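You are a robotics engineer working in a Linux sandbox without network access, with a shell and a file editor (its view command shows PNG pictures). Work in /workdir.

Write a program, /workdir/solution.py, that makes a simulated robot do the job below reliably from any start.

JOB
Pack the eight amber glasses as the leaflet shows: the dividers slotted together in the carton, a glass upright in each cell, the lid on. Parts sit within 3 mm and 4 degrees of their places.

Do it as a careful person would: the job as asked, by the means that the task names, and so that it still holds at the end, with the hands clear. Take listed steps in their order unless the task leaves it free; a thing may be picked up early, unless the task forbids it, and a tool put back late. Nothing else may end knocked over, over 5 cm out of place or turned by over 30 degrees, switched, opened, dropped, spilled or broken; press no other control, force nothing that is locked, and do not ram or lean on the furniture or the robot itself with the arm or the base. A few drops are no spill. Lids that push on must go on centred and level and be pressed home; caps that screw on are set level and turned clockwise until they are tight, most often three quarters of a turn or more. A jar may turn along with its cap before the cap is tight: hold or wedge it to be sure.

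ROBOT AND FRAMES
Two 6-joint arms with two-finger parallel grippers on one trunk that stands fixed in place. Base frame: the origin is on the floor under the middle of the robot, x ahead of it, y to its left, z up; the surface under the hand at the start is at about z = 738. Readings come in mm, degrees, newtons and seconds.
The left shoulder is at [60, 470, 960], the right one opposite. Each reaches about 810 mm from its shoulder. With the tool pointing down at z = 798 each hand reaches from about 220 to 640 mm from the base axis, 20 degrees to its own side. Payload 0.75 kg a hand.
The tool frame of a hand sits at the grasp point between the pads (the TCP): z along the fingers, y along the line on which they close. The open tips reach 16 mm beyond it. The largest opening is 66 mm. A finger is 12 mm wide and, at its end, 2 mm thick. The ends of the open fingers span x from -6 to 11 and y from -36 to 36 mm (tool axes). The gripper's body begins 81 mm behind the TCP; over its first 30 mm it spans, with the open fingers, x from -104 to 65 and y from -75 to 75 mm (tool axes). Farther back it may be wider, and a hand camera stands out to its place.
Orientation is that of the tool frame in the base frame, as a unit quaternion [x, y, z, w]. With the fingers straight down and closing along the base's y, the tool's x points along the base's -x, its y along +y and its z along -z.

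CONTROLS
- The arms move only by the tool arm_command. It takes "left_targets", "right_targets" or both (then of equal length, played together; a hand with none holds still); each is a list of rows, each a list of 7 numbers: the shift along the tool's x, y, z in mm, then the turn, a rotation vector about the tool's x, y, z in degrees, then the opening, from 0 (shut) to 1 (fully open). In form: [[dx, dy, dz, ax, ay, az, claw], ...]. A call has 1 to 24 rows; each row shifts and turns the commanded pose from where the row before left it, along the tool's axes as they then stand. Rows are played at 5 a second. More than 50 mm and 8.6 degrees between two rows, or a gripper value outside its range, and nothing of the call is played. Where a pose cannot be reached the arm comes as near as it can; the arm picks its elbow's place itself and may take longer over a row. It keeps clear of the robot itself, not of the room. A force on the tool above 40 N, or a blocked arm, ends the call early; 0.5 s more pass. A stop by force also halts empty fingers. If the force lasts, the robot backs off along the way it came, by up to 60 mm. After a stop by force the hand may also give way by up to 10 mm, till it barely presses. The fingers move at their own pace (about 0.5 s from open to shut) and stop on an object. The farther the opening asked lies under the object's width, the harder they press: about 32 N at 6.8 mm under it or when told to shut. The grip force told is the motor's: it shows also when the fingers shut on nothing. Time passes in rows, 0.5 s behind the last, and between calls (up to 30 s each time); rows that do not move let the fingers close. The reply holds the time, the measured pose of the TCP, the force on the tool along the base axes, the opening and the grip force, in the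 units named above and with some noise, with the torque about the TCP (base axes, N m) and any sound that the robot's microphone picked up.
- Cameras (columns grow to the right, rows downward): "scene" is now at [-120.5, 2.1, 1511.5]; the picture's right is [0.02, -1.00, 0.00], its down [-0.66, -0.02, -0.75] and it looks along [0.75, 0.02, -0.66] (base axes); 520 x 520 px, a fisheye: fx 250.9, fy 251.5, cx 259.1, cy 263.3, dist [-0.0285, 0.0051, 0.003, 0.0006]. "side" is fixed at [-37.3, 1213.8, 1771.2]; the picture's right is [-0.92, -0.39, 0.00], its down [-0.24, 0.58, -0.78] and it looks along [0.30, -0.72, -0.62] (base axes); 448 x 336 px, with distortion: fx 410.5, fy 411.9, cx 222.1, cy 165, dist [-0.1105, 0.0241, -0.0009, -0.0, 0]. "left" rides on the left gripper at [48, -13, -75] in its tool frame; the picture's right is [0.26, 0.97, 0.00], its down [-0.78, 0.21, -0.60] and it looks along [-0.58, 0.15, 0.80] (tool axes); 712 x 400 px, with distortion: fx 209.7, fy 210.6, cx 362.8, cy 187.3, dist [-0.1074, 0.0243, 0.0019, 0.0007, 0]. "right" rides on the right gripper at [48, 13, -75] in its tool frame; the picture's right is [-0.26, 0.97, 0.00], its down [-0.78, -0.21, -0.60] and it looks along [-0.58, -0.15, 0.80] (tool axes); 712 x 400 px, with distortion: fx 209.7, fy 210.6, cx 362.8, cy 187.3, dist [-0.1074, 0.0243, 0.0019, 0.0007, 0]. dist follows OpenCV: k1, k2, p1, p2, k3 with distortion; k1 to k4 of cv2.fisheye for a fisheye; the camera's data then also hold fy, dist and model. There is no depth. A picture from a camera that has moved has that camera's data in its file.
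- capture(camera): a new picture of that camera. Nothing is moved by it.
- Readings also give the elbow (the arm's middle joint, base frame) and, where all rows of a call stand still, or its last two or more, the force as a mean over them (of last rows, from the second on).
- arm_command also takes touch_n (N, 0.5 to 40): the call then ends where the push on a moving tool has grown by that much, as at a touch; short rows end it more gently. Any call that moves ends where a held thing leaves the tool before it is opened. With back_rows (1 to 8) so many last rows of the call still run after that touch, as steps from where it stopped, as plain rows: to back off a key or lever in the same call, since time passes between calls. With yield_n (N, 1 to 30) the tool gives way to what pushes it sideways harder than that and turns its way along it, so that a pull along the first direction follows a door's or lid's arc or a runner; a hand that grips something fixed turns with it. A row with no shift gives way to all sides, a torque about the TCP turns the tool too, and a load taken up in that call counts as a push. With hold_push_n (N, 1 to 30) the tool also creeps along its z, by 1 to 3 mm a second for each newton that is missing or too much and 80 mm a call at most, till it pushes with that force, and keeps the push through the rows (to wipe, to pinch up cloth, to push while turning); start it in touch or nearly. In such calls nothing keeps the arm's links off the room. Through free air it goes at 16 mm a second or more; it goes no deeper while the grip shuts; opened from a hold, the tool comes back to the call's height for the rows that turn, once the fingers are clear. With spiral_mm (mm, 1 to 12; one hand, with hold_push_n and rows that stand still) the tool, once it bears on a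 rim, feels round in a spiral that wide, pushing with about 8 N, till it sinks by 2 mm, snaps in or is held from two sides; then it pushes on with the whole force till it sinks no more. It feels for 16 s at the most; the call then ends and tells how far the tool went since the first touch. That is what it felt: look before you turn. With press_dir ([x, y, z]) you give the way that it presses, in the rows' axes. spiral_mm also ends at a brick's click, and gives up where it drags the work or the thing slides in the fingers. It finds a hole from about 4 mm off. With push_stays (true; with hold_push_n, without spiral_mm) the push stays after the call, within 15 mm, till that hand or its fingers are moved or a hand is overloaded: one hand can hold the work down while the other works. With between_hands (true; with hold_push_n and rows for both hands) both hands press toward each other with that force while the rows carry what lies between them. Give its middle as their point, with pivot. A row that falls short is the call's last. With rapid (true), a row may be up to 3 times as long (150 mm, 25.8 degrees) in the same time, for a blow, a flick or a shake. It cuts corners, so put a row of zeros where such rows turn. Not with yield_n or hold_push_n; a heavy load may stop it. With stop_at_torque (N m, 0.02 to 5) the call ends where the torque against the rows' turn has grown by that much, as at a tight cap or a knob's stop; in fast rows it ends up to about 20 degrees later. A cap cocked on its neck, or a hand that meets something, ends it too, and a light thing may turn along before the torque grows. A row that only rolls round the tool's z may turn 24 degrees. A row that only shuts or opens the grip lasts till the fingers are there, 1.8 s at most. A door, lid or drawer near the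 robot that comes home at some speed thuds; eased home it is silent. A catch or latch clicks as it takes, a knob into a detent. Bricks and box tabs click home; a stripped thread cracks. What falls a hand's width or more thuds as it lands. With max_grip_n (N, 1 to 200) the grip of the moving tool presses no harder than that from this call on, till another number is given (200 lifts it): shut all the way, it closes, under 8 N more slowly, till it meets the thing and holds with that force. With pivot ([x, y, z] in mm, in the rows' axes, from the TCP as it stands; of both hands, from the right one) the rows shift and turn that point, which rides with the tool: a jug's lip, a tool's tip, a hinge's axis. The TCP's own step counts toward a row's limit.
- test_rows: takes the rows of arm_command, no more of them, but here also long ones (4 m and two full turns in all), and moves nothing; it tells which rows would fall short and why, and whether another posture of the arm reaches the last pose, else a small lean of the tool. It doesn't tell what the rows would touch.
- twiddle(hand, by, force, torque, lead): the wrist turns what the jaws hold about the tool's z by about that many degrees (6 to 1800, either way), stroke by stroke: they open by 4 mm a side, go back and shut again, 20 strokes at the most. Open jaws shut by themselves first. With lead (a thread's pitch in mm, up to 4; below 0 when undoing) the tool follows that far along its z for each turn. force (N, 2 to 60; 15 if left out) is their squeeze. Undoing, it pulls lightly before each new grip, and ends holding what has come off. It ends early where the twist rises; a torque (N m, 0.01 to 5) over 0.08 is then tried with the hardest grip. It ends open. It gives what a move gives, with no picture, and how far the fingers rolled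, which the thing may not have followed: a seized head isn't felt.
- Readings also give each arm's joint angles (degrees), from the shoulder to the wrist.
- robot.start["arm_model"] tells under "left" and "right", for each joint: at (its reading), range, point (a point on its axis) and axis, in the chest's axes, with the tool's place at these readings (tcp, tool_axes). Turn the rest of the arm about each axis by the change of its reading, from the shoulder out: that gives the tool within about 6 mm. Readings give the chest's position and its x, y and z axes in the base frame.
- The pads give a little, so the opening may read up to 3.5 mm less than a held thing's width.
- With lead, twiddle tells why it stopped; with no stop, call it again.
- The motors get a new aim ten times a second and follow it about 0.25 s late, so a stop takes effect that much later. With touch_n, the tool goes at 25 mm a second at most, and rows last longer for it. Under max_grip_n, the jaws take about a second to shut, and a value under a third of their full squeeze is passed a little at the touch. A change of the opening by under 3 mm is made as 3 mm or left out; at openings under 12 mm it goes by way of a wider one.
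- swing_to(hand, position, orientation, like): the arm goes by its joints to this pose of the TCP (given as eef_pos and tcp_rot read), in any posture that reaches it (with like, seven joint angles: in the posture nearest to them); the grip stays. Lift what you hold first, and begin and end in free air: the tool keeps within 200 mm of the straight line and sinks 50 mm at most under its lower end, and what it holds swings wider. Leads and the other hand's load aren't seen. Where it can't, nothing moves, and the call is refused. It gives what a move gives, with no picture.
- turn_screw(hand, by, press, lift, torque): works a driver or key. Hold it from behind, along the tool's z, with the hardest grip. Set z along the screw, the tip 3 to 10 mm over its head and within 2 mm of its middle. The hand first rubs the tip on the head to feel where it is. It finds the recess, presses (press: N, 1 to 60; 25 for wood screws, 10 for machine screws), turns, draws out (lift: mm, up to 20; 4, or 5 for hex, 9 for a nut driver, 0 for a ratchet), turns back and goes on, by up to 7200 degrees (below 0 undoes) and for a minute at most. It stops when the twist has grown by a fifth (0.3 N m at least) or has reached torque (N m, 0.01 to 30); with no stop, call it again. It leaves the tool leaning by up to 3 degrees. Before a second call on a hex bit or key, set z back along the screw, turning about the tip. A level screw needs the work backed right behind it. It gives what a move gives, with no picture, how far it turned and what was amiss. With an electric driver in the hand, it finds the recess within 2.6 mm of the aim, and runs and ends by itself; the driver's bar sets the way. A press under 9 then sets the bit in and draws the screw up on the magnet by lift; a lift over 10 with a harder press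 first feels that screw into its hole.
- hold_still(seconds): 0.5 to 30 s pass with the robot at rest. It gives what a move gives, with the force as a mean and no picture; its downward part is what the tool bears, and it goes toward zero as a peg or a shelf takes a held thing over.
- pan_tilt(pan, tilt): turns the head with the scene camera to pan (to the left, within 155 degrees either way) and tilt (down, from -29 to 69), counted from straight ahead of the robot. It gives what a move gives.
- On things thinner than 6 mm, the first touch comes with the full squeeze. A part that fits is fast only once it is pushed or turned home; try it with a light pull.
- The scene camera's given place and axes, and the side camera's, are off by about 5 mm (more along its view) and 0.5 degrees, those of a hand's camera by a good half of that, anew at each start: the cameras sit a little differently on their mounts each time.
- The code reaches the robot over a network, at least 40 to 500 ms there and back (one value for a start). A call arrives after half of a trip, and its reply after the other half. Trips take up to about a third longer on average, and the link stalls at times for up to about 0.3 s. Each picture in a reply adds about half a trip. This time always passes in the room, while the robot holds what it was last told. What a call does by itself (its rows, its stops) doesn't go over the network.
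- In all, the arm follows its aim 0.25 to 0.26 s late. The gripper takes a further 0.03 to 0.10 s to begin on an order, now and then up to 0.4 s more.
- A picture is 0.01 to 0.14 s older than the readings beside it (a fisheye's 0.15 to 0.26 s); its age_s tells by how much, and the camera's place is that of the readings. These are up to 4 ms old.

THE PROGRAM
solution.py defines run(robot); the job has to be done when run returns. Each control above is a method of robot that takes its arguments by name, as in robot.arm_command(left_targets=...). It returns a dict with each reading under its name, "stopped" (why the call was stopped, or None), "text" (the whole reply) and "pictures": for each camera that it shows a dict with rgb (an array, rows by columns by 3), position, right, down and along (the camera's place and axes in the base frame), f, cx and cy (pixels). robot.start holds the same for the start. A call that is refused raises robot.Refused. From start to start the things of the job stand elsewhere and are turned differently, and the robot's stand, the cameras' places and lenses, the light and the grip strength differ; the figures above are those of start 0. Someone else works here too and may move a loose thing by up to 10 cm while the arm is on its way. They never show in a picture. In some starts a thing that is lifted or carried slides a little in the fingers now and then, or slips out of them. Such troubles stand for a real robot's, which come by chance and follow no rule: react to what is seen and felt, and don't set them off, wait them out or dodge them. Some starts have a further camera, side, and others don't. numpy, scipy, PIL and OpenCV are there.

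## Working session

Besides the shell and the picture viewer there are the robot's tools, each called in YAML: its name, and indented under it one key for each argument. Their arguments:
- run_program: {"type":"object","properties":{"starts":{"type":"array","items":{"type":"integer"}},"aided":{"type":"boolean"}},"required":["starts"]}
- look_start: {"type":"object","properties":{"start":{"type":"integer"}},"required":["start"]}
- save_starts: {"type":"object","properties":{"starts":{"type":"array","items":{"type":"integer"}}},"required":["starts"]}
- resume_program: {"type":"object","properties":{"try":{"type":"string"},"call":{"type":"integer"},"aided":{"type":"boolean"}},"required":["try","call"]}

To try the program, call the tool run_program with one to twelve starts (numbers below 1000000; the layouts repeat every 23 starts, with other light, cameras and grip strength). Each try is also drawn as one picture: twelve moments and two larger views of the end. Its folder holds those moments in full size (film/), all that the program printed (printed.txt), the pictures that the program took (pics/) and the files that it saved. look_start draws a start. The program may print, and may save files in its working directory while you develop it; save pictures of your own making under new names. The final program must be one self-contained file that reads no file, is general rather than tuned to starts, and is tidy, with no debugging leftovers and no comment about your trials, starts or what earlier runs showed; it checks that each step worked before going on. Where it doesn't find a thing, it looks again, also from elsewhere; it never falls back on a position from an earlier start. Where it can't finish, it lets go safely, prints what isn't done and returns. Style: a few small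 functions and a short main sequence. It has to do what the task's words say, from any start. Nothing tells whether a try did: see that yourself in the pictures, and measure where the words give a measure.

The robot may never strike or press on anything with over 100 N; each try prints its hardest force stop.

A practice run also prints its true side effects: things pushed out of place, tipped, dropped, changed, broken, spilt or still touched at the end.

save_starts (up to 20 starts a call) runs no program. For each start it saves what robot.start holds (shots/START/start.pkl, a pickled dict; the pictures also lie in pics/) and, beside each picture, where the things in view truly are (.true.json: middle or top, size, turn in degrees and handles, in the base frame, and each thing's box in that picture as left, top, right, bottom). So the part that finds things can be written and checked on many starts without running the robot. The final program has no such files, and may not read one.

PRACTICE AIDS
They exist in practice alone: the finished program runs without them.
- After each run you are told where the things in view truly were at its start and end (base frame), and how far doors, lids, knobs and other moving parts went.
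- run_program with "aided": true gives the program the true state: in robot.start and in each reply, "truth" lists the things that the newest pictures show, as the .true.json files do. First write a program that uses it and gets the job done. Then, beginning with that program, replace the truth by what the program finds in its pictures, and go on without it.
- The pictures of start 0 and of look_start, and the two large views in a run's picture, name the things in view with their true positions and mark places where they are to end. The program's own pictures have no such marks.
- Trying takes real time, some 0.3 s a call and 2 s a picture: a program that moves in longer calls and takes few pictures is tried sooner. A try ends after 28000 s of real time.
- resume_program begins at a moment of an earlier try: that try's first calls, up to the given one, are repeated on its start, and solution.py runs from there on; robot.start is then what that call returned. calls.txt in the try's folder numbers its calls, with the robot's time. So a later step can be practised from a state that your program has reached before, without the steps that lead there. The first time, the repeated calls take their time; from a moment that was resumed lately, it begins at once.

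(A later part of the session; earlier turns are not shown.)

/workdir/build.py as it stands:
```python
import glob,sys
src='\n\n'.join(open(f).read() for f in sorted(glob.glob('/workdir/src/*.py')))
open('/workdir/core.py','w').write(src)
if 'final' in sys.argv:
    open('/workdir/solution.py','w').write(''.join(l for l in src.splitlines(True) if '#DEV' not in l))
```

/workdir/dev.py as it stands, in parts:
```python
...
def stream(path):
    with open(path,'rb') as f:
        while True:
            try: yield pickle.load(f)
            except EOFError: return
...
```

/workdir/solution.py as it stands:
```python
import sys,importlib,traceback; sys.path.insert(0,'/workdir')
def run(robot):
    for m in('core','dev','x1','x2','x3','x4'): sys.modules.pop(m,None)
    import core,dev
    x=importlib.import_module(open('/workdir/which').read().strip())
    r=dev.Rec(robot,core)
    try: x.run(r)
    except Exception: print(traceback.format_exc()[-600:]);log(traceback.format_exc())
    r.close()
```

```bash
cd /workdir && cat src/g_*.py src/d_*.py; cat t47.py; cat sm.sh
```

```text
# ---------------------------------------------------------------- planning

NEARLY = 25.0                                   # a part this near to a seat is taken to be meant for it
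BORDER = grid(range(*TABLE_X, 10), [325])       # nothing is set down farther left, where other things stand

Handling = namedtuple("Handling", [
    "grips", "turns",               # the tool's poses on the part, and in how many turns about its axis they fit
    "width", "force",               # the opening that is read while it is held, and the squeeze
    "opening", "release",           # the openings for taking it from the table and for letting it go
    "stops", "play",                # the heights at which it is checked, and the error allowed at the top and below
    "press", "tolerance"])          # how far it is pressed at the end, and how far off it may then be seen
HANDLING = {
    CARTON: Handling([grasp([x, y, 44], tilt) for x in (-80, -40, 0) for y in (-60.6, 60.6) for tilt in (0, 15, 30)],
                     turns=2, width=3, force=32, opening=26, release=26,
                     stops=(), play=(3, 3), press=2, tolerance=3),
    LONG: Handling([grasp([-28, 0, 38], tilt) for tilt in range(0, 50, 5)],
                   turns=2, width=3, force=32, opening=22, release=22,
                   stops=(62, 47, 12), play=(1.3, 1.5), press=1.5, tolerance=2.4),
    SHORT: Handling([grasp([-17, 0, 38], tilt) for tilt in range(0, 50, 5)],
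                    turns=2, width=3, force=32, opening=22, release=22,
                    stops=(61, 47, 16), play=(1, 9), press=2, tolerance=2.7),
    GLASS: Handling([grasp([0, 0, 65], tilt) for tilt in (0, 10, 20, 28, 36, 44, 50, 55)]
                    + [grasp([-4, 0, 70], tilt) for tilt in (55, 58, 61, 64)],
                    turns=36, width=41, force=20, opening=66, release=52,
                    stops=(64, 12), play=(2.5, 1), press=1.5, tolerance=2.0),
    LID: Handling([grasp([0, 0, 77], tilt) for tilt in range(0, 60, 5)],
                  turns=2, width=15, force=32, opening=50, release=50,
                  stops=(41, 20), play=(1.2, 9), press=8, tolerance=2.4),
}
LYING_GLASS = HANDLING[GLASS]._replace(
    grips=[grasp([0, 0, 48], tilt) @ flat(0, 0, roll) for tilt in range(29, 150, 5) for roll in (0, np.pi)],
    width=40, opening=56, force=26)


class Carry(namedtuple("Carry", "cost arm thing how grip base seat")):
    """An arm takes a thing by a grip and brings it to a seat on a base."""

    def goal(self, height):
        return raised(self.base.pose() @ self.seat @ inv(self.thing.local()), height)

    def offset(self):
        """How the thing is shifted and turned from its seat, in the axes of the base."""
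        return pose(-self.seat[:3, 3]) @ self.thing.seen_from(self.base) @ pose(R=self.seat[:3, :3].T)

    def settle(self, height, within):
        self.arm.settle(self.goal(height), self.thing.local()[:3, 3], within)


def slant(grip):
    return np.pi - lean(grip)


def lying(thing):
    return thing.shape is GLASS and lean(thing.pose()) > 45 * DEG


def effort(bench, arm, T, opening, obstacles):
    """How awkward a tool pose is; infinite if it is out of reach or touches something."""
    if arm.margin(T) < -1 or arm.margin(bench.aloft(T)) < -1:
        return np.inf
    gap = arm.clearance(T, opening, obstacles, bench.table.pose()[2, 3])
    q, margin = backward(pose(-arm.shoulder) @ T), min(arm.margin(T), arm.margin(bench.aloft(T)))
    strain = 1 / (1 + 2.5 * margin) if margin > 0 else 1 - 8 * margin
    return 8 / min(gap, 25) + strain + 0.1 * (q[3] ** 2 + q[5] ** 2) + 3 * T[2, 1] ** 2 if gap > 1.5 else np.inf


def plan_carries(bench, thing, base, seats):
    """The easiest carry of a thing to each seat that it can be brought to. If it is nearly there it isn't turned."""
    how, obstacles = LYING_GLASS if lying(thing) else HANDLING[thing.shape], bench.obstacles(thing)
    step = 2 * np.pi / how.turns

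    def easiest(arm, grip, T, opening, turns=step * np.arange(how.turns)):
        best = min((effort(bench, arm, T @ flat(0, 0, turn) @ grip, opening, obstacles), turn) for turn in turns)
        return [best] if best[0] < np.inf else []

    def ends(arm, grip, first, T):
        offset = inv(T) @ thing.pose()
        if norm(offset[:3, 3]) > NEARLY or lying(thing):
            return easiest(arm, grip, T, how.release)
        return easiest(arm, grip, T, how.release, [first + step * round(bearing(offset[:, 0]) / step)])

    holds = [(arm, inv(thing.local()), 0, 0) for arm in bench.arms if bench.load(arm) is thing] or [
        (arm, grip, *start) for arm in bench.arms for grip in how.grips
        for start in easiest(arm, grip, thing.pose(), how.opening)]
    for seat in seats:
        carries = [Carry(a + b + 2 * slant(grip) ** 2, arm, thing, how, flat(0, 0, first) @ grip,
                         base, seat @ flat(0, 0, second - first))
                   for arm, grip, a, first in holds for b, second in ends(arm, grip, first, base.pose() @ seat)]
        if carries:
            yield min(carries, key=lambda carry: carry.cost)


def gaps(shape, T, points):
    """How far points lie from an upright shape, as seen from above."""
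    return norm(np.maximum(np.abs(apply(inv(T), points)[:, :2]) - shape.vertices.max(0)[:2], 0), axis=1)


def plan_set_down(bench, things, keep_free=BORDER):
    """Carries to a free spot of the table that is easy to reach: upright if that can be done, else laid handily."""
    def remoteness(T):
        return norm(T[:2, 3] - [350, 170]) / 150

    spots = sorted(map(pose, grid(range(280, 640, 35), range(-455, 300, 35))), key=remoteness)
    for thing in things:
        taken = np.vstack([bench.obstacles(thing), keep_free, BORDER])
        room, yaws = (37 + 25 * lying(thing), [0]) if thing.shape is GLASS else (18, range(0, 180, 15))
        upright = [T @ flat(0, 0, yaw * DEG) for T in spots for yaw in yaws
                   if lying(thing) or norm((T - thing.pose())[:2, 3]) > 40]
        upright = [T for T in upright if gaps(thing.shape, T, taken).min() > room]
        handy = [T @ flat(0, 0, yaw * DEG) @ ON_ITS_SIDE for T in upright for yaw in (0, 60, -60)
                 if lying(thing) and any(norm((T[:3, 3] - arm.shoulder)[:2]) < 460 for arm in bench.arms)]
        for seats in (upright, handy):
            carries = itertools.islice(plan_carries(bench, thing, bench.table, seats), 30)
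            yield from sorted(carries, key=lambda carry: carry.cost + remoteness(carry.seat))


def plan_pass(bench, thing):
    """Carries to a free spot where either arm can take a thing."""
    def ease(T):
        tools = [bench.table.pose() @ T @ flat(0, 0, turn) @ grip for turn in (0, np.pi) for grip in grips]
        return min(max(min(arm.margin(G), arm.margin(bench.aloft(G))) for G in tools) for arm in bench.arms)

    taken, grips = np.vstack([bench.obstacles(thing), BORDER]), HANDLING[thing.shape].grips[::2]
    seats = [flat(x, y, yaw * DEG) for x, y, _ in grid(range(340, 580, 15), range(-60, 180, 15))
             for yaw in range(0, 180, 15)]
    seats = [T for T in seats if gaps(thing.shape, T, taken).min() > 12]
    return plan_carries(bench, thing, bench.table, sorted(seats, key=ease, reverse=True))


def plan_hook(bench, glass):
    """A carry that brings the lid over a glass, its far wall just behind it, and a free way to draw it back."""
    taken, options = apply(inv(bench.table.pose()), bench.obstacles(glass, bench.lid)), [(np.inf, None, None)]
    for yaw in np.arange(-70, 71, 10) * DEG:
        way = flat(*glass.middle()[:2], yaw)
        behind, _, top = apply(inv(way) @ glass.local(), GLASS.vertices).max(0)
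        seat = way @ flat(behind - 110, 0, z=max(6, top - 54))
        free = gaps(LID, seat, taken[taken[:, 2] > seat[2, 3] - 3]).min() > 12
        for pull in (50, 80, 110):
            end = seat @ flat(-pull, 0)
            free &= gaps(LID, end, taken[taken[:, 2] > seat[2, 3] - 3]).min() > 12
            trespass = max(0, apply(end, LID.vertices)[:, 1].max() - BORDER[0, 1])
            options += [(carry.cost + (trespass - pull) / 50, carry, -pull * way[:3, 0])
                        for carry in plan_carries(bench, bench.lid, bench.table, [seat] if free else [])]
    return min(options, key=lambda option: option[0])[1:]


def best_carton_place(bench):
    """Where both arms can work in the carton with the least ado, and the glasses that stand there."""
    right, left = (arm.shoulder[:2] for arm in bench.arms)
    fixed = np.vstack([apply(thing.pose(), thing.shape.points[::6]) for thing in bench.things[1:7]])
    glasses = [glass.middle() for glass in bench.glasses]

    def strain(T):
        return (max(0, norm(T[:2, 3] - right) - 480) / 45) ** 2 + (max(0, norm(T[:2, 3] - left) - 560) / 110) ** 2

    options = [] if bench.in_hand() else [(strain(bench.carton.pose()) - 2, None, [])]
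    for x, y, yaw in itertools.product(range(300, 480, 15), range(-180, 60, 15), range(0, 180, 15)):
        T = flat(x, y, yaw * DEG)
        if apply(T, CARTON.vertices)[:, 0].min() > 240 and gaps(CARTON, T, fixed).min() > 35:
            in_the_way = list(itertools.compress(bench.glasses, gaps(CARTON, T, glasses) < 48))
            options.append((strain(T) + 0.8 * len(in_the_way), T, in_the_way))
    return min(options, key=lambda option: option[0])[1:]


def watching_pose(bench, arm, carry):
    """Where the free hand's camera sees a part over its seat from the side, clear of the other arm."""
    target, options = carry.base.pose() @ carry.seat, []
    busy = apply(bench.aloft(carry.goal(0)), [[0, 0, -90], [0, 0, -HAND]])
    for swing, tilt in itertools.product((0, -18, 18, -36, 36, -54, 54), (45, 40, 35, 30, 20)):
        T = flat(*target[:2, 3], bearing(target[:3, 3] - arm.shoulder) + swing * DEG) @ grasp([-205, 0, 0], tilt)
        T = bench.aloft(T)
        room = min(290, norm(busy - apply(T, [0, 0, -60]), axis=1).min())
        facing = abs(target[:3, 1] @ T[:3, 2]) / np.sin(tilt * DEG) if carry.thing in bench.dividers else 0
        behind = max(0, PLATFORM.vertices[:, 0].max() - (T @ arm.camera.local())[0, 3])
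        wrist = apply(T, [0, 0, -HAND]) - arm.shoulder
        if arm.margin(T) > 0 and wrist[1] * arm.sign > -30:
            options.append((room / 50 + min(facing, 0.7) * 2 + tilt / 40 - abs(swing) / 100 - behind / 120, T))
    if not options:
        raise Trouble("the other hand cannot watch the carton")
    return max(options, key=lambda option: option[0])[1]
# ---------------------------------------------------------------- pictures

TABLE_HEIGHT = 740.0
TABLE_X, TABLE_Y = (225, 860), (-740, 560)      # the part of the table that is searched
SEEN = 0.17                                     # the share of its edges by which a thing counts as seen

Fit = namedtuple("Fit", "support evidence pose information")


def warmth(rgb, brightness=0.0):
    """High on card and amber glass, about zero on the table."""
    return (rgb[..., 0] - rgb[..., 2]) / (np.maximum(rgb.sum(-1), brightness) + 20)


def ramp(value, low, high):
    return np.clip((value - low) / (high - low), 0, 1)


def agreement(tone, other, colour, other_colour):
    """How well the colours beside an edge suit the surfaces that should be there."""
    tone, other = tone[:, None], other[:, None]
    card = (tone == TOP) | (tone == WALL)
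    behind = warmth(other_colour, colour.sum(-1))
    warmer = ramp(warmth(colour) - behind, 0.01, 0.08) * (1 - 0.6 * ramp(behind, 0.1, 0.2))
    brighter = colour.sum(-1) > other_colour.sum(-1)
    fit = np.where(card, ramp(warmth(colour), 0.03, 0.12), 1.0)
    fit *= np.where((card | (tone == AMBER)) & (other == BACK), warmer, 1.0)
    fit *= np.where(((tone == TOP) | (tone == AMBER)) & (other == WALL) & ~brighter, 0.3, 1.0)
    return fit * ~((tone == ROBOT) & brighter)


def climb(A, offsets, weights, share, start, widths, tries):
    """The most likely pose, in units of its spread, given the edges found beside each model point."""
    Z = start + np.random.default_rng(0).normal(size=(tries, 6)) * (np.arange(tries) > 0)[:, None]
    outer = (A[:, :, None] * A[:, None, :]).reshape(-1, 36)
    for width in widths:
        for _ in range(3):
            miss = offsets - ((Z - start) @ A.T)[..., None]
            hit = weights * np.exp(-0.5 * (miss / width) ** 2)
            miss = np.take_along_axis(miss, hit.argmax(2)[..., None], 2)[..., 0]
            hit = hit.max(2)
            W = share * hit / (hit + 0.15) / width ** 2
            H = (W @ outer).reshape(-1, 6, 6) + np.eye(6)
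            Z = Z + np.linalg.solve(H, ((W * miss) @ A - Z)[..., None])[..., 0]
        best = np.argsort(0.5 * (Z ** 2).sum(1) - hit @ share)[:max(1, len(Z) // 3)]
        Z = Z[best]
    return Z[0], hit[best[0]], H[best[0]] - np.eye(6)


def camera_pose(picture):
    axes = np.array([picture["right"], picture["down"], picture["along"]]).T
    return pose(picture["position"], rot(rotvec(axes)))


class Camera(Frame):
    """A camera on its mount. Its colours are balanced so that the table is grey."""

    def __init__(self, belief, parent, picture, sigma):
        mount = inv(parent.pose()) @ camera_pose(picture) if parent else camera_pose(picture)
        super().__init__(belief, parent, mount, sigma)
        self.gains = np.ones(3)
        view = View(picture, self)
        table = apply(inv(self.pose()), grid(range(*TABLE_X, 10), range(*TABLE_Y, 10), TABLE_HEIGHT))
        colours = view.image.reshape(-1, 3)[view.lookup(table[view.covers(table)])]
        colours = colours[colours.sum(1) > 0.6 * np.percentile(view.image.sum(2), 85)]
        if len(colours) > 30:
            grey = colours[np.argsort(warmth(colours))[len(colours) // 6:len(colours) // 2]].mean(0)
            self.gains = grey.mean() / grey


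class View:
    """One picture, and the matching of known shapes in it."""

    def __init__(self, picture, camera):
        self.lens, self.camera, self.belief = picture, camera, camera.belief
        self.image = (picture["rgb"] * camera.gains).astype(np.float32)

    def project(self, points):
        lens, k = self.lens, self.lens["dist"]
        depth = np.maximum(points[..., 2], 1e-3)
        x, y = points[..., 0] / depth, points[..., 1] / depth
        r2 = x * x + y * y + 1e-12
        if lens["model"] == "fisheye":
            angle = np.arctan(np.sqrt(r2))
            scale = angle * np.polyval([*k[::-1], 1], angle ** 2) / np.sqrt(r2)
            u, v = x * scale, y * scale
        else:
            scale = np.polyval([k[4], k[1], k[0], 1], r2)
            u = x * scale + 2 * k[2] * x * y + k[3] * (r2 + 2 * x * x)
            v = y * scale + 2 * k[3] * x * y + k[2] * (r2 + 2 * y * y)
        return np.stack([lens["f"] * u + lens["cx"], lens["fy"] * v + lens["cy"]], -1)

    def covers(self, points):
        pixels = self.project(points)
        return (points[..., 2] > norm(points[..., :2], axis=-1) / 2.0) & np.all(
            (pixels > 4) & (pixels < np.array(self.image.shape[1::-1]) - 5), axis=-1)

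    def lookup(self, points):
        """The number of the pixel that shows each point, or 0."""
        return (self.project(points).clip(0, 1e4).round() @ [1, self.image.shape[1]] * self.covers(points)).astype(int)

    def colours(self, pixels):
        return cv2.remap(self.image, pixels.astype(np.float32), None, cv2.INTER_LINEAR,
                         borderMode=cv2.BORDER_REPLICATE)

    def scene(self):
        return {frame: frame.seen_from(self.camera) for frame in self.belief.frames if frame.shape and frame.known()}

    def cast(self, scene, rays):
        """How far along each ray the first known surface lies, and its tone."""
        up = self.camera.pose()[2, :3]
        depth, tones = np.full(len(rays), np.inf), np.full(len(rays), BACK)
        units = rays / norm(rays, axis=1)[:, None]
        for frame, T in scene.items():
            middle = apply(T, frame.shape.middle)
            near = np.flatnonzero(middle @ middle - (units @ middle) ** 2 < frame.shape.radius ** 2)
            for t, normals, tone in frame.shape.cast(inv(T)[:3, 3], rays[near] @ T[:3, :3]) if len(near) else ():
                first = t < depth[near]
                depth[near[first]] = t[first]
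                tones[near[first]] = np.where((tone == WALL) & (normals[first] @ (up @ T[:3, :3]) > 0.5), TOP, tone)
        return depth, tones

    def outline(self, scene, thing, spacing):
        """Visible edge points: pixel, normal, its derivative by the pose, length, tones on both sides."""
        T = scene[thing]
        local, directions = thing.shape.edges(inv(T)[:3, 3])
        points = apply(T, local)
        pixels = self.project(points)
        slope = np.stack([self.project(points + 0.1 * axis) - pixels for axis in np.eye(3)], 2) / 0.1
        tangents = np.einsum("nij,nj->ni", slope, directions @ T[:3, :3].T)
        lengths = norm(tangents, axis=1) + 1e-9
        normals = tangents[:, ::-1] * [1, -1] / lengths[:, None]
        lengths = lengths * thing.shape.step * self.covers(points)
        keep = np.diff(np.cumsum(lengths) // spacing, prepend=0) > 0
        local, points, pixels, slope, normals = (a[keep] for a in (local, points, pixels, slope, normals))
        aside = np.einsum("nij,nj->ni", np.linalg.pinv(slope), normals)
        depth, tones = self.cast(scene, np.vstack([points + aside * px for px in (0, -1.2, 1.2, -5, 5)]))
        tones = tones.reshape(5, -1)
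        seen = depth[:len(points)] > 1
        if ROBOT not in thing.shape.tones:
            seen &= np.all(tones != ROBOT, axis=0)
        push = np.einsum("ni,nij->nj", normals, slope) @ T[:3, :3]
        return [a[seen] for a in (pixels, normals, np.c_[push, np.cross(local, push)],
                                  np.maximum(lengths[keep], spacing), tones[1], tones[2])]

    def crossings(self, pixels, normals, before, after, reach):
        """The clearest edges within reach along each normal: their offsets and weights."""
        steps = np.arange(-reach - 4, reach + 4.1, 0.5)
        line = pixels[:, None] + steps[:, None] * normals[:, None]
        strips = [self.colours(line + i * normals[:, None, ::-1] * [-1, 1]) for i in range(-2, 3)]
        colours, slope = np.tensordot([np.ones(5) / 5, np.arange(-2, 3) / 10], strips, 1)
        change = 2 * norm(gaussian_filter1d(colours, 1.4, axis=1, order=1), axis=2)
        skew = norm(gaussian_filter1d(slope, 1.4, axis=1), axis=2) / (change + 1e-6)
        low, high = np.roll(colours, 3, 1), np.roll(colours, -3, 1)
        left, right = np.roll(change, 1, 1), np.roll(change, -1, 1)
        weights = ((change > left) & (change >= right) & (np.abs(steps) <= reach)) * change ** 2 / (change ** 2 + 40)
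        weights *= ramp(skew, 0.55, 0.2) * agreement(before, after, low, high) * agreement(after, before, high, low)
        offsets = steps + 0.25 * (left - right) / np.minimum(left + right - 2 * change, -1e-6)
        best = np.argsort(-weights, 1)[:, :3 + reach // 8]
        return np.take_along_axis(offsets, best, 1), np.take_along_axis(weights, best, 1)

    def match(self, thing):
        """Fits a thing's edges. The support is the share of them found, in the direction that has the least."""
        expected, G = self.belief.relation(self.camera, thing)
        L = np.linalg.cholesky(G @ self.belief.P @ G.T + spread(0.15, 0.05) ** 2)
        scene, z = self.scene(), np.zeros(6)
        for stage, spacing in enumerate((5, 3, 3)):
            scene[thing] = expected @ twist(L @ z)
            pixels, normals, J, lengths, before, after = self.outline(scene, thing, spacing)
            if len(pixels) < 6:
                return Fit(0.0, 0.0, expected, None)
            doubt = np.percentile(norm(J @ L, axis=1), 80)
            reach = int(np.clip(doubt * (3, 0.6, 0)[stage] + 4, 4, 60))
            widths = np.geomspace(max(1.3, reach / 5), max(0.9, reach / 20), 4 - stage)
            share = lengths / 3 * np.where(before == after, 0.3, 1.0)
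            offsets, weights = self.crossings(pixels, normals, before, after, reach)
            z, hit, H = climb(J @ L, offsets, weights, share, z, widths, 1 if stage == 2 else 2 * reach)
        shift = J[:, :3] / norm(J[:, :3], axis=1)[:, None]
        mean, ballast = hit @ share / share.sum(), 0.04 * share.sum() * np.eye(3)
        support = eigh((shift.T * share * hit) @ shift + mean * ballast, (shift.T * share) @ shift + ballast)[0][0]
        H = H + 1e-3 * np.eye(6)
        measured = expected @ twist(L @ (z + np.linalg.solve(H + 0.5 * np.eye(6), z)))
        noise = L @ np.linalg.inv(H) @ L.T * (1 + share.sum() / 60) + spread(0.1, 0.03) ** 2
        self.trace = pixels, hit  #DEV
        evidence = np.log(4 * np.sqrt(abs(support * mean)) + 0.1) / (1 + 20 / share.sum())
        return Fit(support, evidence, measured, np.linalg.inv(noise))

    def find(self, thing):
        """Updates the belief from a thing's edges, if they are there."""
        fit = self.match(thing)
        if fit.support > SEEN:
            self.belief.fuse(self.camera, thing, fit.pose, fit.information)
        return fit

    def bare(self, points):
        """The share of these points of the base frame at which plain table shows."""
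        points = apply(inv(self.camera.pose()), points)
        points = points[self.covers(points) & (self.cast(self.scene(), points)[1] != ROBOT)]
        colours = self.image.reshape(-1, 3)[self.lookup(points)]
        colours = colours[colours.sum(1) > 0.5 * np.percentile(self.image.sum(2), 85)]
        return np.sum(warmth(colours) < 0.05) / (len(colours) + 10)

    def guesses(self, shape, rests):
        """Poses of a shape that cover warm pixels which no known thing explains, with their scores."""
        warm = ramp(warmth(cv2.GaussianBlur(self.image, (0, 0), 0.7)), 0.04, 0.16)
        fresh = warm.copy()
        for frame, T in self.scene().items():
            points = apply(T, frame.shape.points)
            if ROBOT not in frame.shape.tones and self.covers(points).any():
                pixels = self.project(points[self.covers(points)]).round().astype(np.int32)
                cv2.fillConvexPoly(fresh, cv2.convexHull(pixels), 0)
        likely = cv2.dilate(fresh, np.ones((5, 5))).ravel() > 0.3
        warm, fresh, eye = warm.ravel(), fresh.ravel(), inv(self.camera.pose())
        warm[0] = fresh[0] = likely[0] = 0
        step, found = 2 + shape.radius / 25, []
        shifts = grid(np.arange(*TABLE_X, step), np.arange(*TABLE_Y, step))
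        for rest in rests:
            inner, outer = (apply(rest, shape.samples(outward)) for outward in (-3, 8))
            near = shifts[likely[self.lookup(apply(eye, shifts + inner.mean(0)))]][:, None]
            near = near[fresh[self.lookup(apply(eye, near + inner[::13]))].mean(1) > 0.3]
            inner, outer = (self.lookup(apply(eye, near + points)) for points in (inner, outer))
            scores = (warm[inner] + 0.5 * fresh[inner] - 0.7 * warm[outer]).mean(1)
            found += [(scores[i], pose(near[i, 0]) @ rest) for i in np.argsort(-scores)[:1000 // len(rests)]]
        return found
"""The long divider's place before and after the first short one's last stop."""
import glob,re,numpy as np,sys,dev,core as c
A=[]
for f in sorted(sum([glob.glob(f'runs/{r}*/log.txt') for r in sys.argv[1:]],[])):
    L=[x for x in open(f).read().split('== CARRY ') if x.startswith('short')]
    if not L: continue
    rows=L[0].split('\n');o=[(int(re.match(r'\[\d+\|(\d+)',r)[1]),np.array(list(map(float,re.findall(r'offset \[(.*)\]',r)[0].split())))) for r in rows if '] offset' in r]
    for (i,a),(j,b) in zip(o,o[1:]):
        if 44<a[2]<50.1 and b[2]<45:
            try: R=dev.replay(c,f.split('/')[1],[i+1,j+1]);P=[next(R)[1] for _ in range(2)]
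            except Exception as e: break
            l=[p.dividers[0].local()[:2,3] for p in P];dc=(c.inv(P[0].carton.pose())@P[1].carton.pose())[:2,3]
            A.append([*l[0],*l[1],*a[:2],*b[:2],*dc])
            if abs(l[1][1]-l[0][1])>1.3 or abs(l[0][1])>1.4: print(f[5:17],'long',l[0],l[1],'short',a[:2],b[:3],'carton',dc)
            break
A=np.array(A);print(len(A),A.std(0))
#!/bin/bash
# summary of a batch
for d in runs/$1*; do echo "${d: -3} carries $(grep -c CARRY $d/log.txt) $(tail -n 3 $d/log.txt | grep -E 'FINISHED|Error|Trouble' | cut -c1-100)"; grep -E "TROUBLE|TEXT" $d/log.txt | cut -c1-130 | head -${2:-5}; done
```

```bash
cd /workdir && echo core > which && python3 build.py && cat t10.py && cat dev.py | head -120; ls runs/034_start252; cat runs/034_start252/printed.txt | tail; grep -n "locate\|gone\|TROUBLE" runs/034_start252/log.txt | cut -c1-200 | tail -20
```

```text
"""Plans all layouts from the truth."""
from t4 import *
import os,json,builtins,core,dev
dev.S.core=core
for s in map(int,sys.argv[1:]) if sys.argv[1:] else range(23):
    r=R();r.pan_tilt=lambda **k:0;r.start=pickle.load(open(f'shots/{s}/start.pkl','rb'));b=Bench(r);T={}
    import glob
    for f in glob.glob(f'shots/{s}/pics/*.true.json'):
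        d=json.load(open(f))
        for t in (d if isinstance(d,list) else d['things']): T[t['name'],tuple(t['centre'])]=t
    of=lambda n:[flat(*t['centre'][:2],t['yaw']*DEG) for t in T.values() if t['name']==n]
    z=spread(0,0);b.carton.attach(b.table,z,of('glassware carton')[0]);b.lid.attach(b.table,z,of('carton lid')[0]);b.rack.attach(b.table,z,of('long divider')[0]@flat(0,48))
    for g,P in zip(b.glasses,of('amber glass')): g.attach(b.table,z,P)
    o=[];t0=time.time()
    def mv(b,c):
        c=next(iter(c),None)
        if not c: raise Trouble('none')
        o.append(f"{name(c.thing)[0] if c.base is b.carton else name(c.thing)[0].upper()}{c.arm.side[0]}{slant(c.grip)/DEG:.0f}:{c.cost-2*slant(c.grip)**2:.1f}"+(f"({c.seat[0,3]:.0f},{c.seat[1,3]:.0f},{bearing(c.seat[:,0])/DEG:.0f})" if c.thing is b.carton else ''))
        if c.base is b.carton: c.thing.attach(c.arm.tool,z,inv(c.grip));watching_pose(b,[a for a in b.arms if a is not c.arm][0],c)
        c.thing.attach(c.base,z,c.seat)
    core.move_part=mv;b.review=lambda:0;core.recover=core.inspect=lambda b:0;builtins.log=lambda *a:0;r.Refused=KeyError;b.table.anchor=pose([0,0,[t for t in T.values() if t['name']=='glassware carton'][0]['centre'][2]-30])
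    try:
        S=list(STEPS.values())
        b.complete=lambda:True
        for st in S[:4]: see_through(b,*st)
        if os.environ.get('LY'):
            o.clear();[setattr(h,"lost",True) for h in b.glasses];rng=np.random.default_rng(s);g=b.glasses[0]
            for k in range(3):
                while True:
                    p=rng.uniform([260,-250],[740,430]);g.attach(b.table,z,flat(*p,rng.uniform(0,6.3))@(UPTURNED if rng.random()<.1 else ON_ITS_SIDE))
                    if GLASS.distance(apply(inv(g.pose()),b.obstacles(g))).min()>2: break
                a=min(b.arms,key=lambda a:norm(a.shoulder[:2]-p));o.append(f"| r{norm(a.shoulder[:2]-p):.0f} "+('up' if lean(g.pose())>3 else f"a{wrap(bearing(g.pose()[:,2])-bearing(p-a.shoulder[:2]))/DEG:.0f}"))
                try:
                    for i in range(4):
                        if lying(g): mv(b,plan_set_down(b,[g]))
                except Trouble: o.append('FAIL')
        else:
            for st in S[4:]: see_through(b,*st)
    except Trouble as e: o.append('FAIL')
    print(s,f'{time.time()-t0:.0f}s',*o)
"""Development wrapper: logs calls, saves overlays of every match."""
import copy,re,os,pickle,time,cv2,numpy as np,builtins
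np.set_printoptions(precision=1,suppress=True,linewidth=200)
class S: pass
def log(*a):
    print(f'[{S.n}|{S.pic}]',re.sub(r'\[ ','[',re.sub(r' +',' ',re.sub(r'(?<![0-9])0\.(?=[0-9])','.',' '.join(map(str,a))))).replace('-0. ','0 ').replace('. ',' ').replace(' ]',']'),file=S.f);S.f.flush()
builtins.log=log
class Rec:
    def __init__(s,robot,core,out='.'):
        s.r=robot;s.start=robot.start;s.Refused=robot.Refused;s.calls=[];S.n=0;S.pic=0;S.f=open(out+'/log.txt','w');S.out=out;S.views=[];S.rec=s;S.core=core
        os.makedirs(out+'/dbg',exist_ok=True);s.truth=robot.start.get('truth')
        V=core.View
        if not hasattr(V,'m0'):
            V.m0=V.match;V.i0=V.__init__
            def init(v,*a):
                V.i0(v,*a);v.no=S.pic;v.tr={};S.views.append(v)
            def match(v,t,*a,**k):
                v.trace=None;r=v.last=V.m0(v,t,*a,**k)
                if v.trace is not None and (t not in v.tr or r[0]>v.tr[t][1]+.1): v.tr[t]=(v.trace,r[0],name(t))
                return r
            V.__init__=init;V.match=match
            B=core.Bench;B.i0=B.__init__
            def binit(b,*a): B.i0(b,*a);S.bench=b
            B.__init__=binit
        S.snaps=open(out+'/snaps.pkl','wb');S.callf=open(out+'/calls.pkl','wb');pickle.dump(s.start,S.callf)
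    def __getattr__(s,k):
        def f(**kw):
            S.n+=1
            if k!='capture': flush()
            try: r=getattr(s.r,k)(**kw)
            except s.Refused as e:
                pickle.dump((k,kw,str(e)),S.callf);log('REFUSED',k,e);raise
            if k=='capture': S.pic+=1
            if r.get('truth'): s.truth=r['truth']
            q=dict(r);q['pictures']={c:{**p,'rgb':cv2.imencode('.png',p['rgb'])[1]} for c,p in (r.get('pictures') or {}).items()}
            if k=='capture': pickle.dump((S.pic,S.n,kw['camera'],q,snapshot(S.bench)),S.snaps);S.snaps.flush()
            pickle.dump((k,kw,{**q,'pictures':{}}),S.callf);S.callf.flush()
            odd=[l for l in r['text'].split('\n') if not l.startswith(('t:','left_','right_','chest','head','stops so','right joints','left joints'))]
            if odd and k!='capture': log('TEXT',odd,r.get('stopped'))
            return r
        return f
    def close(s):
        flush()
def name(t):
    for n in('CARTON','LID','GLASS','LONG','SHORT','BLOCK'):
        if t.shape is getattr(S.core,n): return n.lower()
    return 'finger'
builtins.name=name
def flush():
    for v in S.views:
        im=cv2.resize(v.lens['rgb'][...,::-1],None,fx=2,fy=2,interpolation=cv2.INTER_CUBIC);hand=im.shape[1]==1424
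        if hand: im=cv2.rotate(im,cv2.ROTATE_180)
        for (px,h),su,nm in v.tr.values():
            P=(px+.5)*2
            if hand: P=np.array(im.shape[1::-1])-P
            for p,k in zip(P,h): im[int(p[1])-1:int(p[1])+1,int(p[0])-1:int(p[0])+1]=(0,255,0) if k>.25 else (255,0,255)
            cv2.putText(im,f'{su:.2f}'[1:],tuple(P.mean(0).astype(int)),0,.5,(255,255,0),1)
        cv2.imwrite(f'{S.out}/dbg/{v.no:03d}.jpg',im,[cv2.IMWRITE_JPEG_QUALITY,92])
    S.views=[]
def six(T):
    return (S.core.untwist(T)*[1,1,1,57.3,57.3,57.3]).round(1)
builtins.six=six

NAMES=dict(carton='glassware carton',lid='carton lid',long='long divider',short='short divider',glass='amber glass')
def truth(bench,carry):
    c=S.core;T=S.rec.truth or [];C=[t for t in T if t['name']=='glassware carton']
    L=[t for t in T if t['name']==NAMES[name(carry.thing)]]
    if not L or not C: return ''
    B=c.flat(0,0,0,C[0]['centre'][2]-30)
    if carry.base is bench.carton:
        y=c.bearing(bench.carton.pose()[:,0]);B=c.flat(*C[0]['centre'][:2],y+c.wrap(C[0]['yaw']*c.DEG-y,np.pi),C[0]['centre'][2]-30)
    e=[(c.apply(c.inv(B@carry.seat),t['centre'])-carry.thing.shape.middle,t.get('tilt')) for t in L]
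    return 'TRUE %s %s'%min(e,key=lambda e:np.linalg.norm(e[0]))
builtins.truth=truth

def snapshot(b):
    F=b.belief.frames
    return dict(x=b.belief.x.copy(),P=b.belief.P.astype(np.float32),frames=[(f.anchor,F.index(f.parent) if f.parent else None,f.lost) for f in F],
      arms=[(a.joints.read,a.command,a.opening,0,dict(aim=a.aim,trim=a.trim,slack=a.slack),a.camera.gains) for a in b.arms],head=b.head and b.head.gains)
def stream(path):
    with open(path,'rb') as f:
        while True:
            try: yield pickle.load(f)
            except EOFError: return
def picture(q,cam): return {**q['pictures'][cam],'rgb':cv2.imdecode(q['pictures'][cam]['rgb'],1)}
def restore(core,start,snap,robot=None):
    no,n,cam,q,s=snap
    class R: pass
    r=R();r.start=start;r.pan_tilt=lambda **k:0;b=core.Bench(r);b.robot=robot;S.core=core
    if s['head'] is not None:
        b.head=core.Camera(b.belief,None,start['pictures']['scene'],core.spread(1,1));b.head.gains=s['head']
    F=b.belief.frames;F=F if len(F)==len(s['frames']) else [f for f in F if f is not b.platform];b.belief.x=s['x'].copy();b.belief.P=s['P'].astype(float)
    for a in b.arms:
        if 'left_width' in q: a.note(q)
    for f,(a,p,l) in zip(F,s['frames']): f.anchor,f.parent,f.lost=a,(None if p is None else F[p]),l
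    for a,t in zip(b.arms,s['arms']): a.joints.read,a.command,a.opening,_,d,a.camera.gains=t;"trim" in d and a.__dict__.update(d)
    return b,core.View(picture(q,cam),b.head if cam=='scene' else b.arms[cam=='left'].camera) if b.head else None

def report(b):
    """Belief and truth of all that is in the carton."""
    c=S.core;T=S.rec.truth or [];C=[t for t in T if t['name']=='glassware carton'];o=[]
    if C: y=c.bearing(b.carton.pose()[:,0]);y+=c.wrap(C[0]['yaw']*c.DEG-y,np.pi);B=c.flat(*C[0]['centre'][:2],np.clip(c.bearing(b.carton.pose()[:,0]),y-.007,y+.007),C[0]['centre'][2]-30)
    for t in b.carton.contents():
        m=c.apply(t.local(),t.shape.middle);g=t.shape is c.GLASS;s=np.round((m[:2]-30*g)/60)*60+30*g
        o.append(f"{name(t)[0]}{(m[:2]-s).round(1)}"+('' if g else f"{c.wrap(c.bearing(t.local()[:,0]),np.pi/2)/c.DEG:.1f}"))
        L=[(c.apply(c.inv(B),u['centre'])[:2]-s,u) for u in T if u['name']==NAMES[name(t)]] if C else []
        if L: e,u=min(L,key=lambda e:np.linalg.norm(e[0]));o[-1]+=f"={e.round(1)}"+('' if g else f"{c.wrap(u['yaw']*c.DEG-y,np.pi/2)/c.DEG:.0f}")
    return ' '.join(o)
builtins.report=report
def replay(core,run,pics):
    """Benches and views (both hands' where taken together) of a logged run."""
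    d='runs/'+run;st=next(stream(d+'/calls.pkl'));builtins.log=print;p=None;V=core.View
    if not hasattr(V,'m1'):
        V.m1=V.match
        def match(v,t): v.last=V.m1(v,t);return v.last
        V.match=match
    for sn in stream(d+'/snaps.pkl'):
        if sn[0] in pics:
            b,v=restore(core,st,sn);b.told=[];b.notes={};pair=p and p[1]==sn[1]-1 and 'scene' not in(p[2],sn[2])
            yield sn[0],b,([V(picture(p[3],p[2]),b.arms[p[2]=='left'].camera)] if pair else [])+[v]
calls.pkl
calls.txt
dbg
film
film.png
log.txt
pics
printed.txt
snaps.pkl
solution.py
Trying again: the left arm was stopped: stopped in row 4 (left hand): the held thing left the tool; the commanded pose is now the measured one.
The glasses are packed.
1:[6|1] locate carton [1.73, 1.45, .98, .88] [532 -141.7 740 0 0 -90]
2:[6|1] locate lid [1.76, .86, .96] [562.2 -571.4 733.5 0 0 -6]
3:[6|1] locate block [1.15, 1.01, .82, .88] [572.7 -399.5 733.5 0 0 0]
4:[6|1] locate glass [1.92, 1.92, 1.98, 1.8] [469.3 191.2 732.7 0 0 0]
5:[6|1] locate glass [1.93, 1.92, 1.81, 1.78] [312.8 -140.8 732.5 0 0 0]
6:[6|1] locate glass [1.92, 1.81, 1.76, 1.67] [602.8 237 732.2 0 0 0]
7:[6|1] locate glass [1.82, 1.76, 1.87, 1.65] [347.1 38.6 732.2 0 0 0]
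8:[6|1] locate glass [1.82, 1.77, 1.65, 1.65] [690.6 107.3 732 0 0 0]
9:[6|1] locate glass [1.78, 1.66, 1.65, 1.55] [476.9 53.8 732.1 0 0 0]
10:[6|1] locate glass [1.66, 1.82, 1.05, 1.51] [572.3 42.4 732.1 0 0 0]
11:[6|1] locate glass [1.67, 1.04, 1.51, 1.01] [679.2 -194.2 732 0 0 0]
24:[24|8] TROUBLE the left arm was stopped: stopped in row 4 (left hand): the held thing left the tool; the commanded pose is now the measured one
25:[30|9] locate glass [1.61, 1.41] [225 -117.9 811.7 0 180 0]
27:[32|10] locate glass [1.75, 1.48, .85, .75] [265 -117.9 750.2 -124.7 0 129.8]
29:[34|11] locate glass [1.68, 1.42, 1.0, .99] [265 -117.9 749.5 -124.7 0 129.8]
```

```bash
cd /workdir && sed -n 18,40p runs/034_start252/log.txt | cut -c1-200; python3 - <<'E'
import pickle,dev
last=None
for k in dev.stream('runs/034_start252/snaps.pkl'):
    T=k[3].get('truth') or []
    g=[(t['centre'],t.get('tilt'),t.get('yaw')) for t in T if t['name']=='amber glass' and t['centre'][0]<300]
    if g!=last: print(k[0],k[3]['t'],g)
    last=g
E
```

```text
[18|7]  see c75 glass 76 e92,75 [-.5 .5 -.1 0 0 0]
[20|8]  see c77 glass 53 e73,56 [-.3 .1 -.1 0 0 0]
[21|8]  settle [-.2 -1 .2]
[21|8] at [-.8 -.5 .2 0 -.2 0]
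[22|8] grip 41.1
[24|8] TEXT ['stopped in row 4 (left hand): the held thing left the tool; the commanded pose is now the measured one'] stopped in row 4 (left hand): the held thing left the tool; the commanded pose is
[24|8] TROUBLE the left arm was stopped: stopped in row 4 (left hand): the held thing left the tool; the commanded pose is now the measured one
[30|9] locate glass [1.61, 1.41] [225 -117.9 811.7 0 180 0]
[32|10]  see c78
[32|10] locate glass [1.75, 1.48, .85, .75] [265 -117.9 750.2 -124.7 0 129.8]
[34|11]  see c84
[34|11] locate glass [1.68, 1.42, 1.0, .99] [265 -117.9 749.5 -124.7 0 129.8]
[34|11] == CARRY carton right cost 1.0 slant 0 [542.9 -141.3] [330 -135.]
[36|12]  see carton 65 e100,83
[38|13]  see carton 56 e94,77
[42|13]  settle [-1 -3.2 -3.2] [.8 1.4 1.8] [-.9 -.8 -1.5] [.3 .3 .5]
[42|13] at [-.3 -.3 -.5 .1 -.1 .1]
[43|13] grip 3.1
[46|14]  see carton 58 e95,78
[46|14] offset [-3.4 -.4 140.3 -.2 .2 0]
[48|15]  see carton 58 e96,78 g64
[48|15] offset [1.9 1 17.4 .5 -.1 -.1]
[49|15]  settle [.7 .6 0]Traceback (most recent call last):
  File "<stdin>", line 6, in <module>
KeyError: 't'
```

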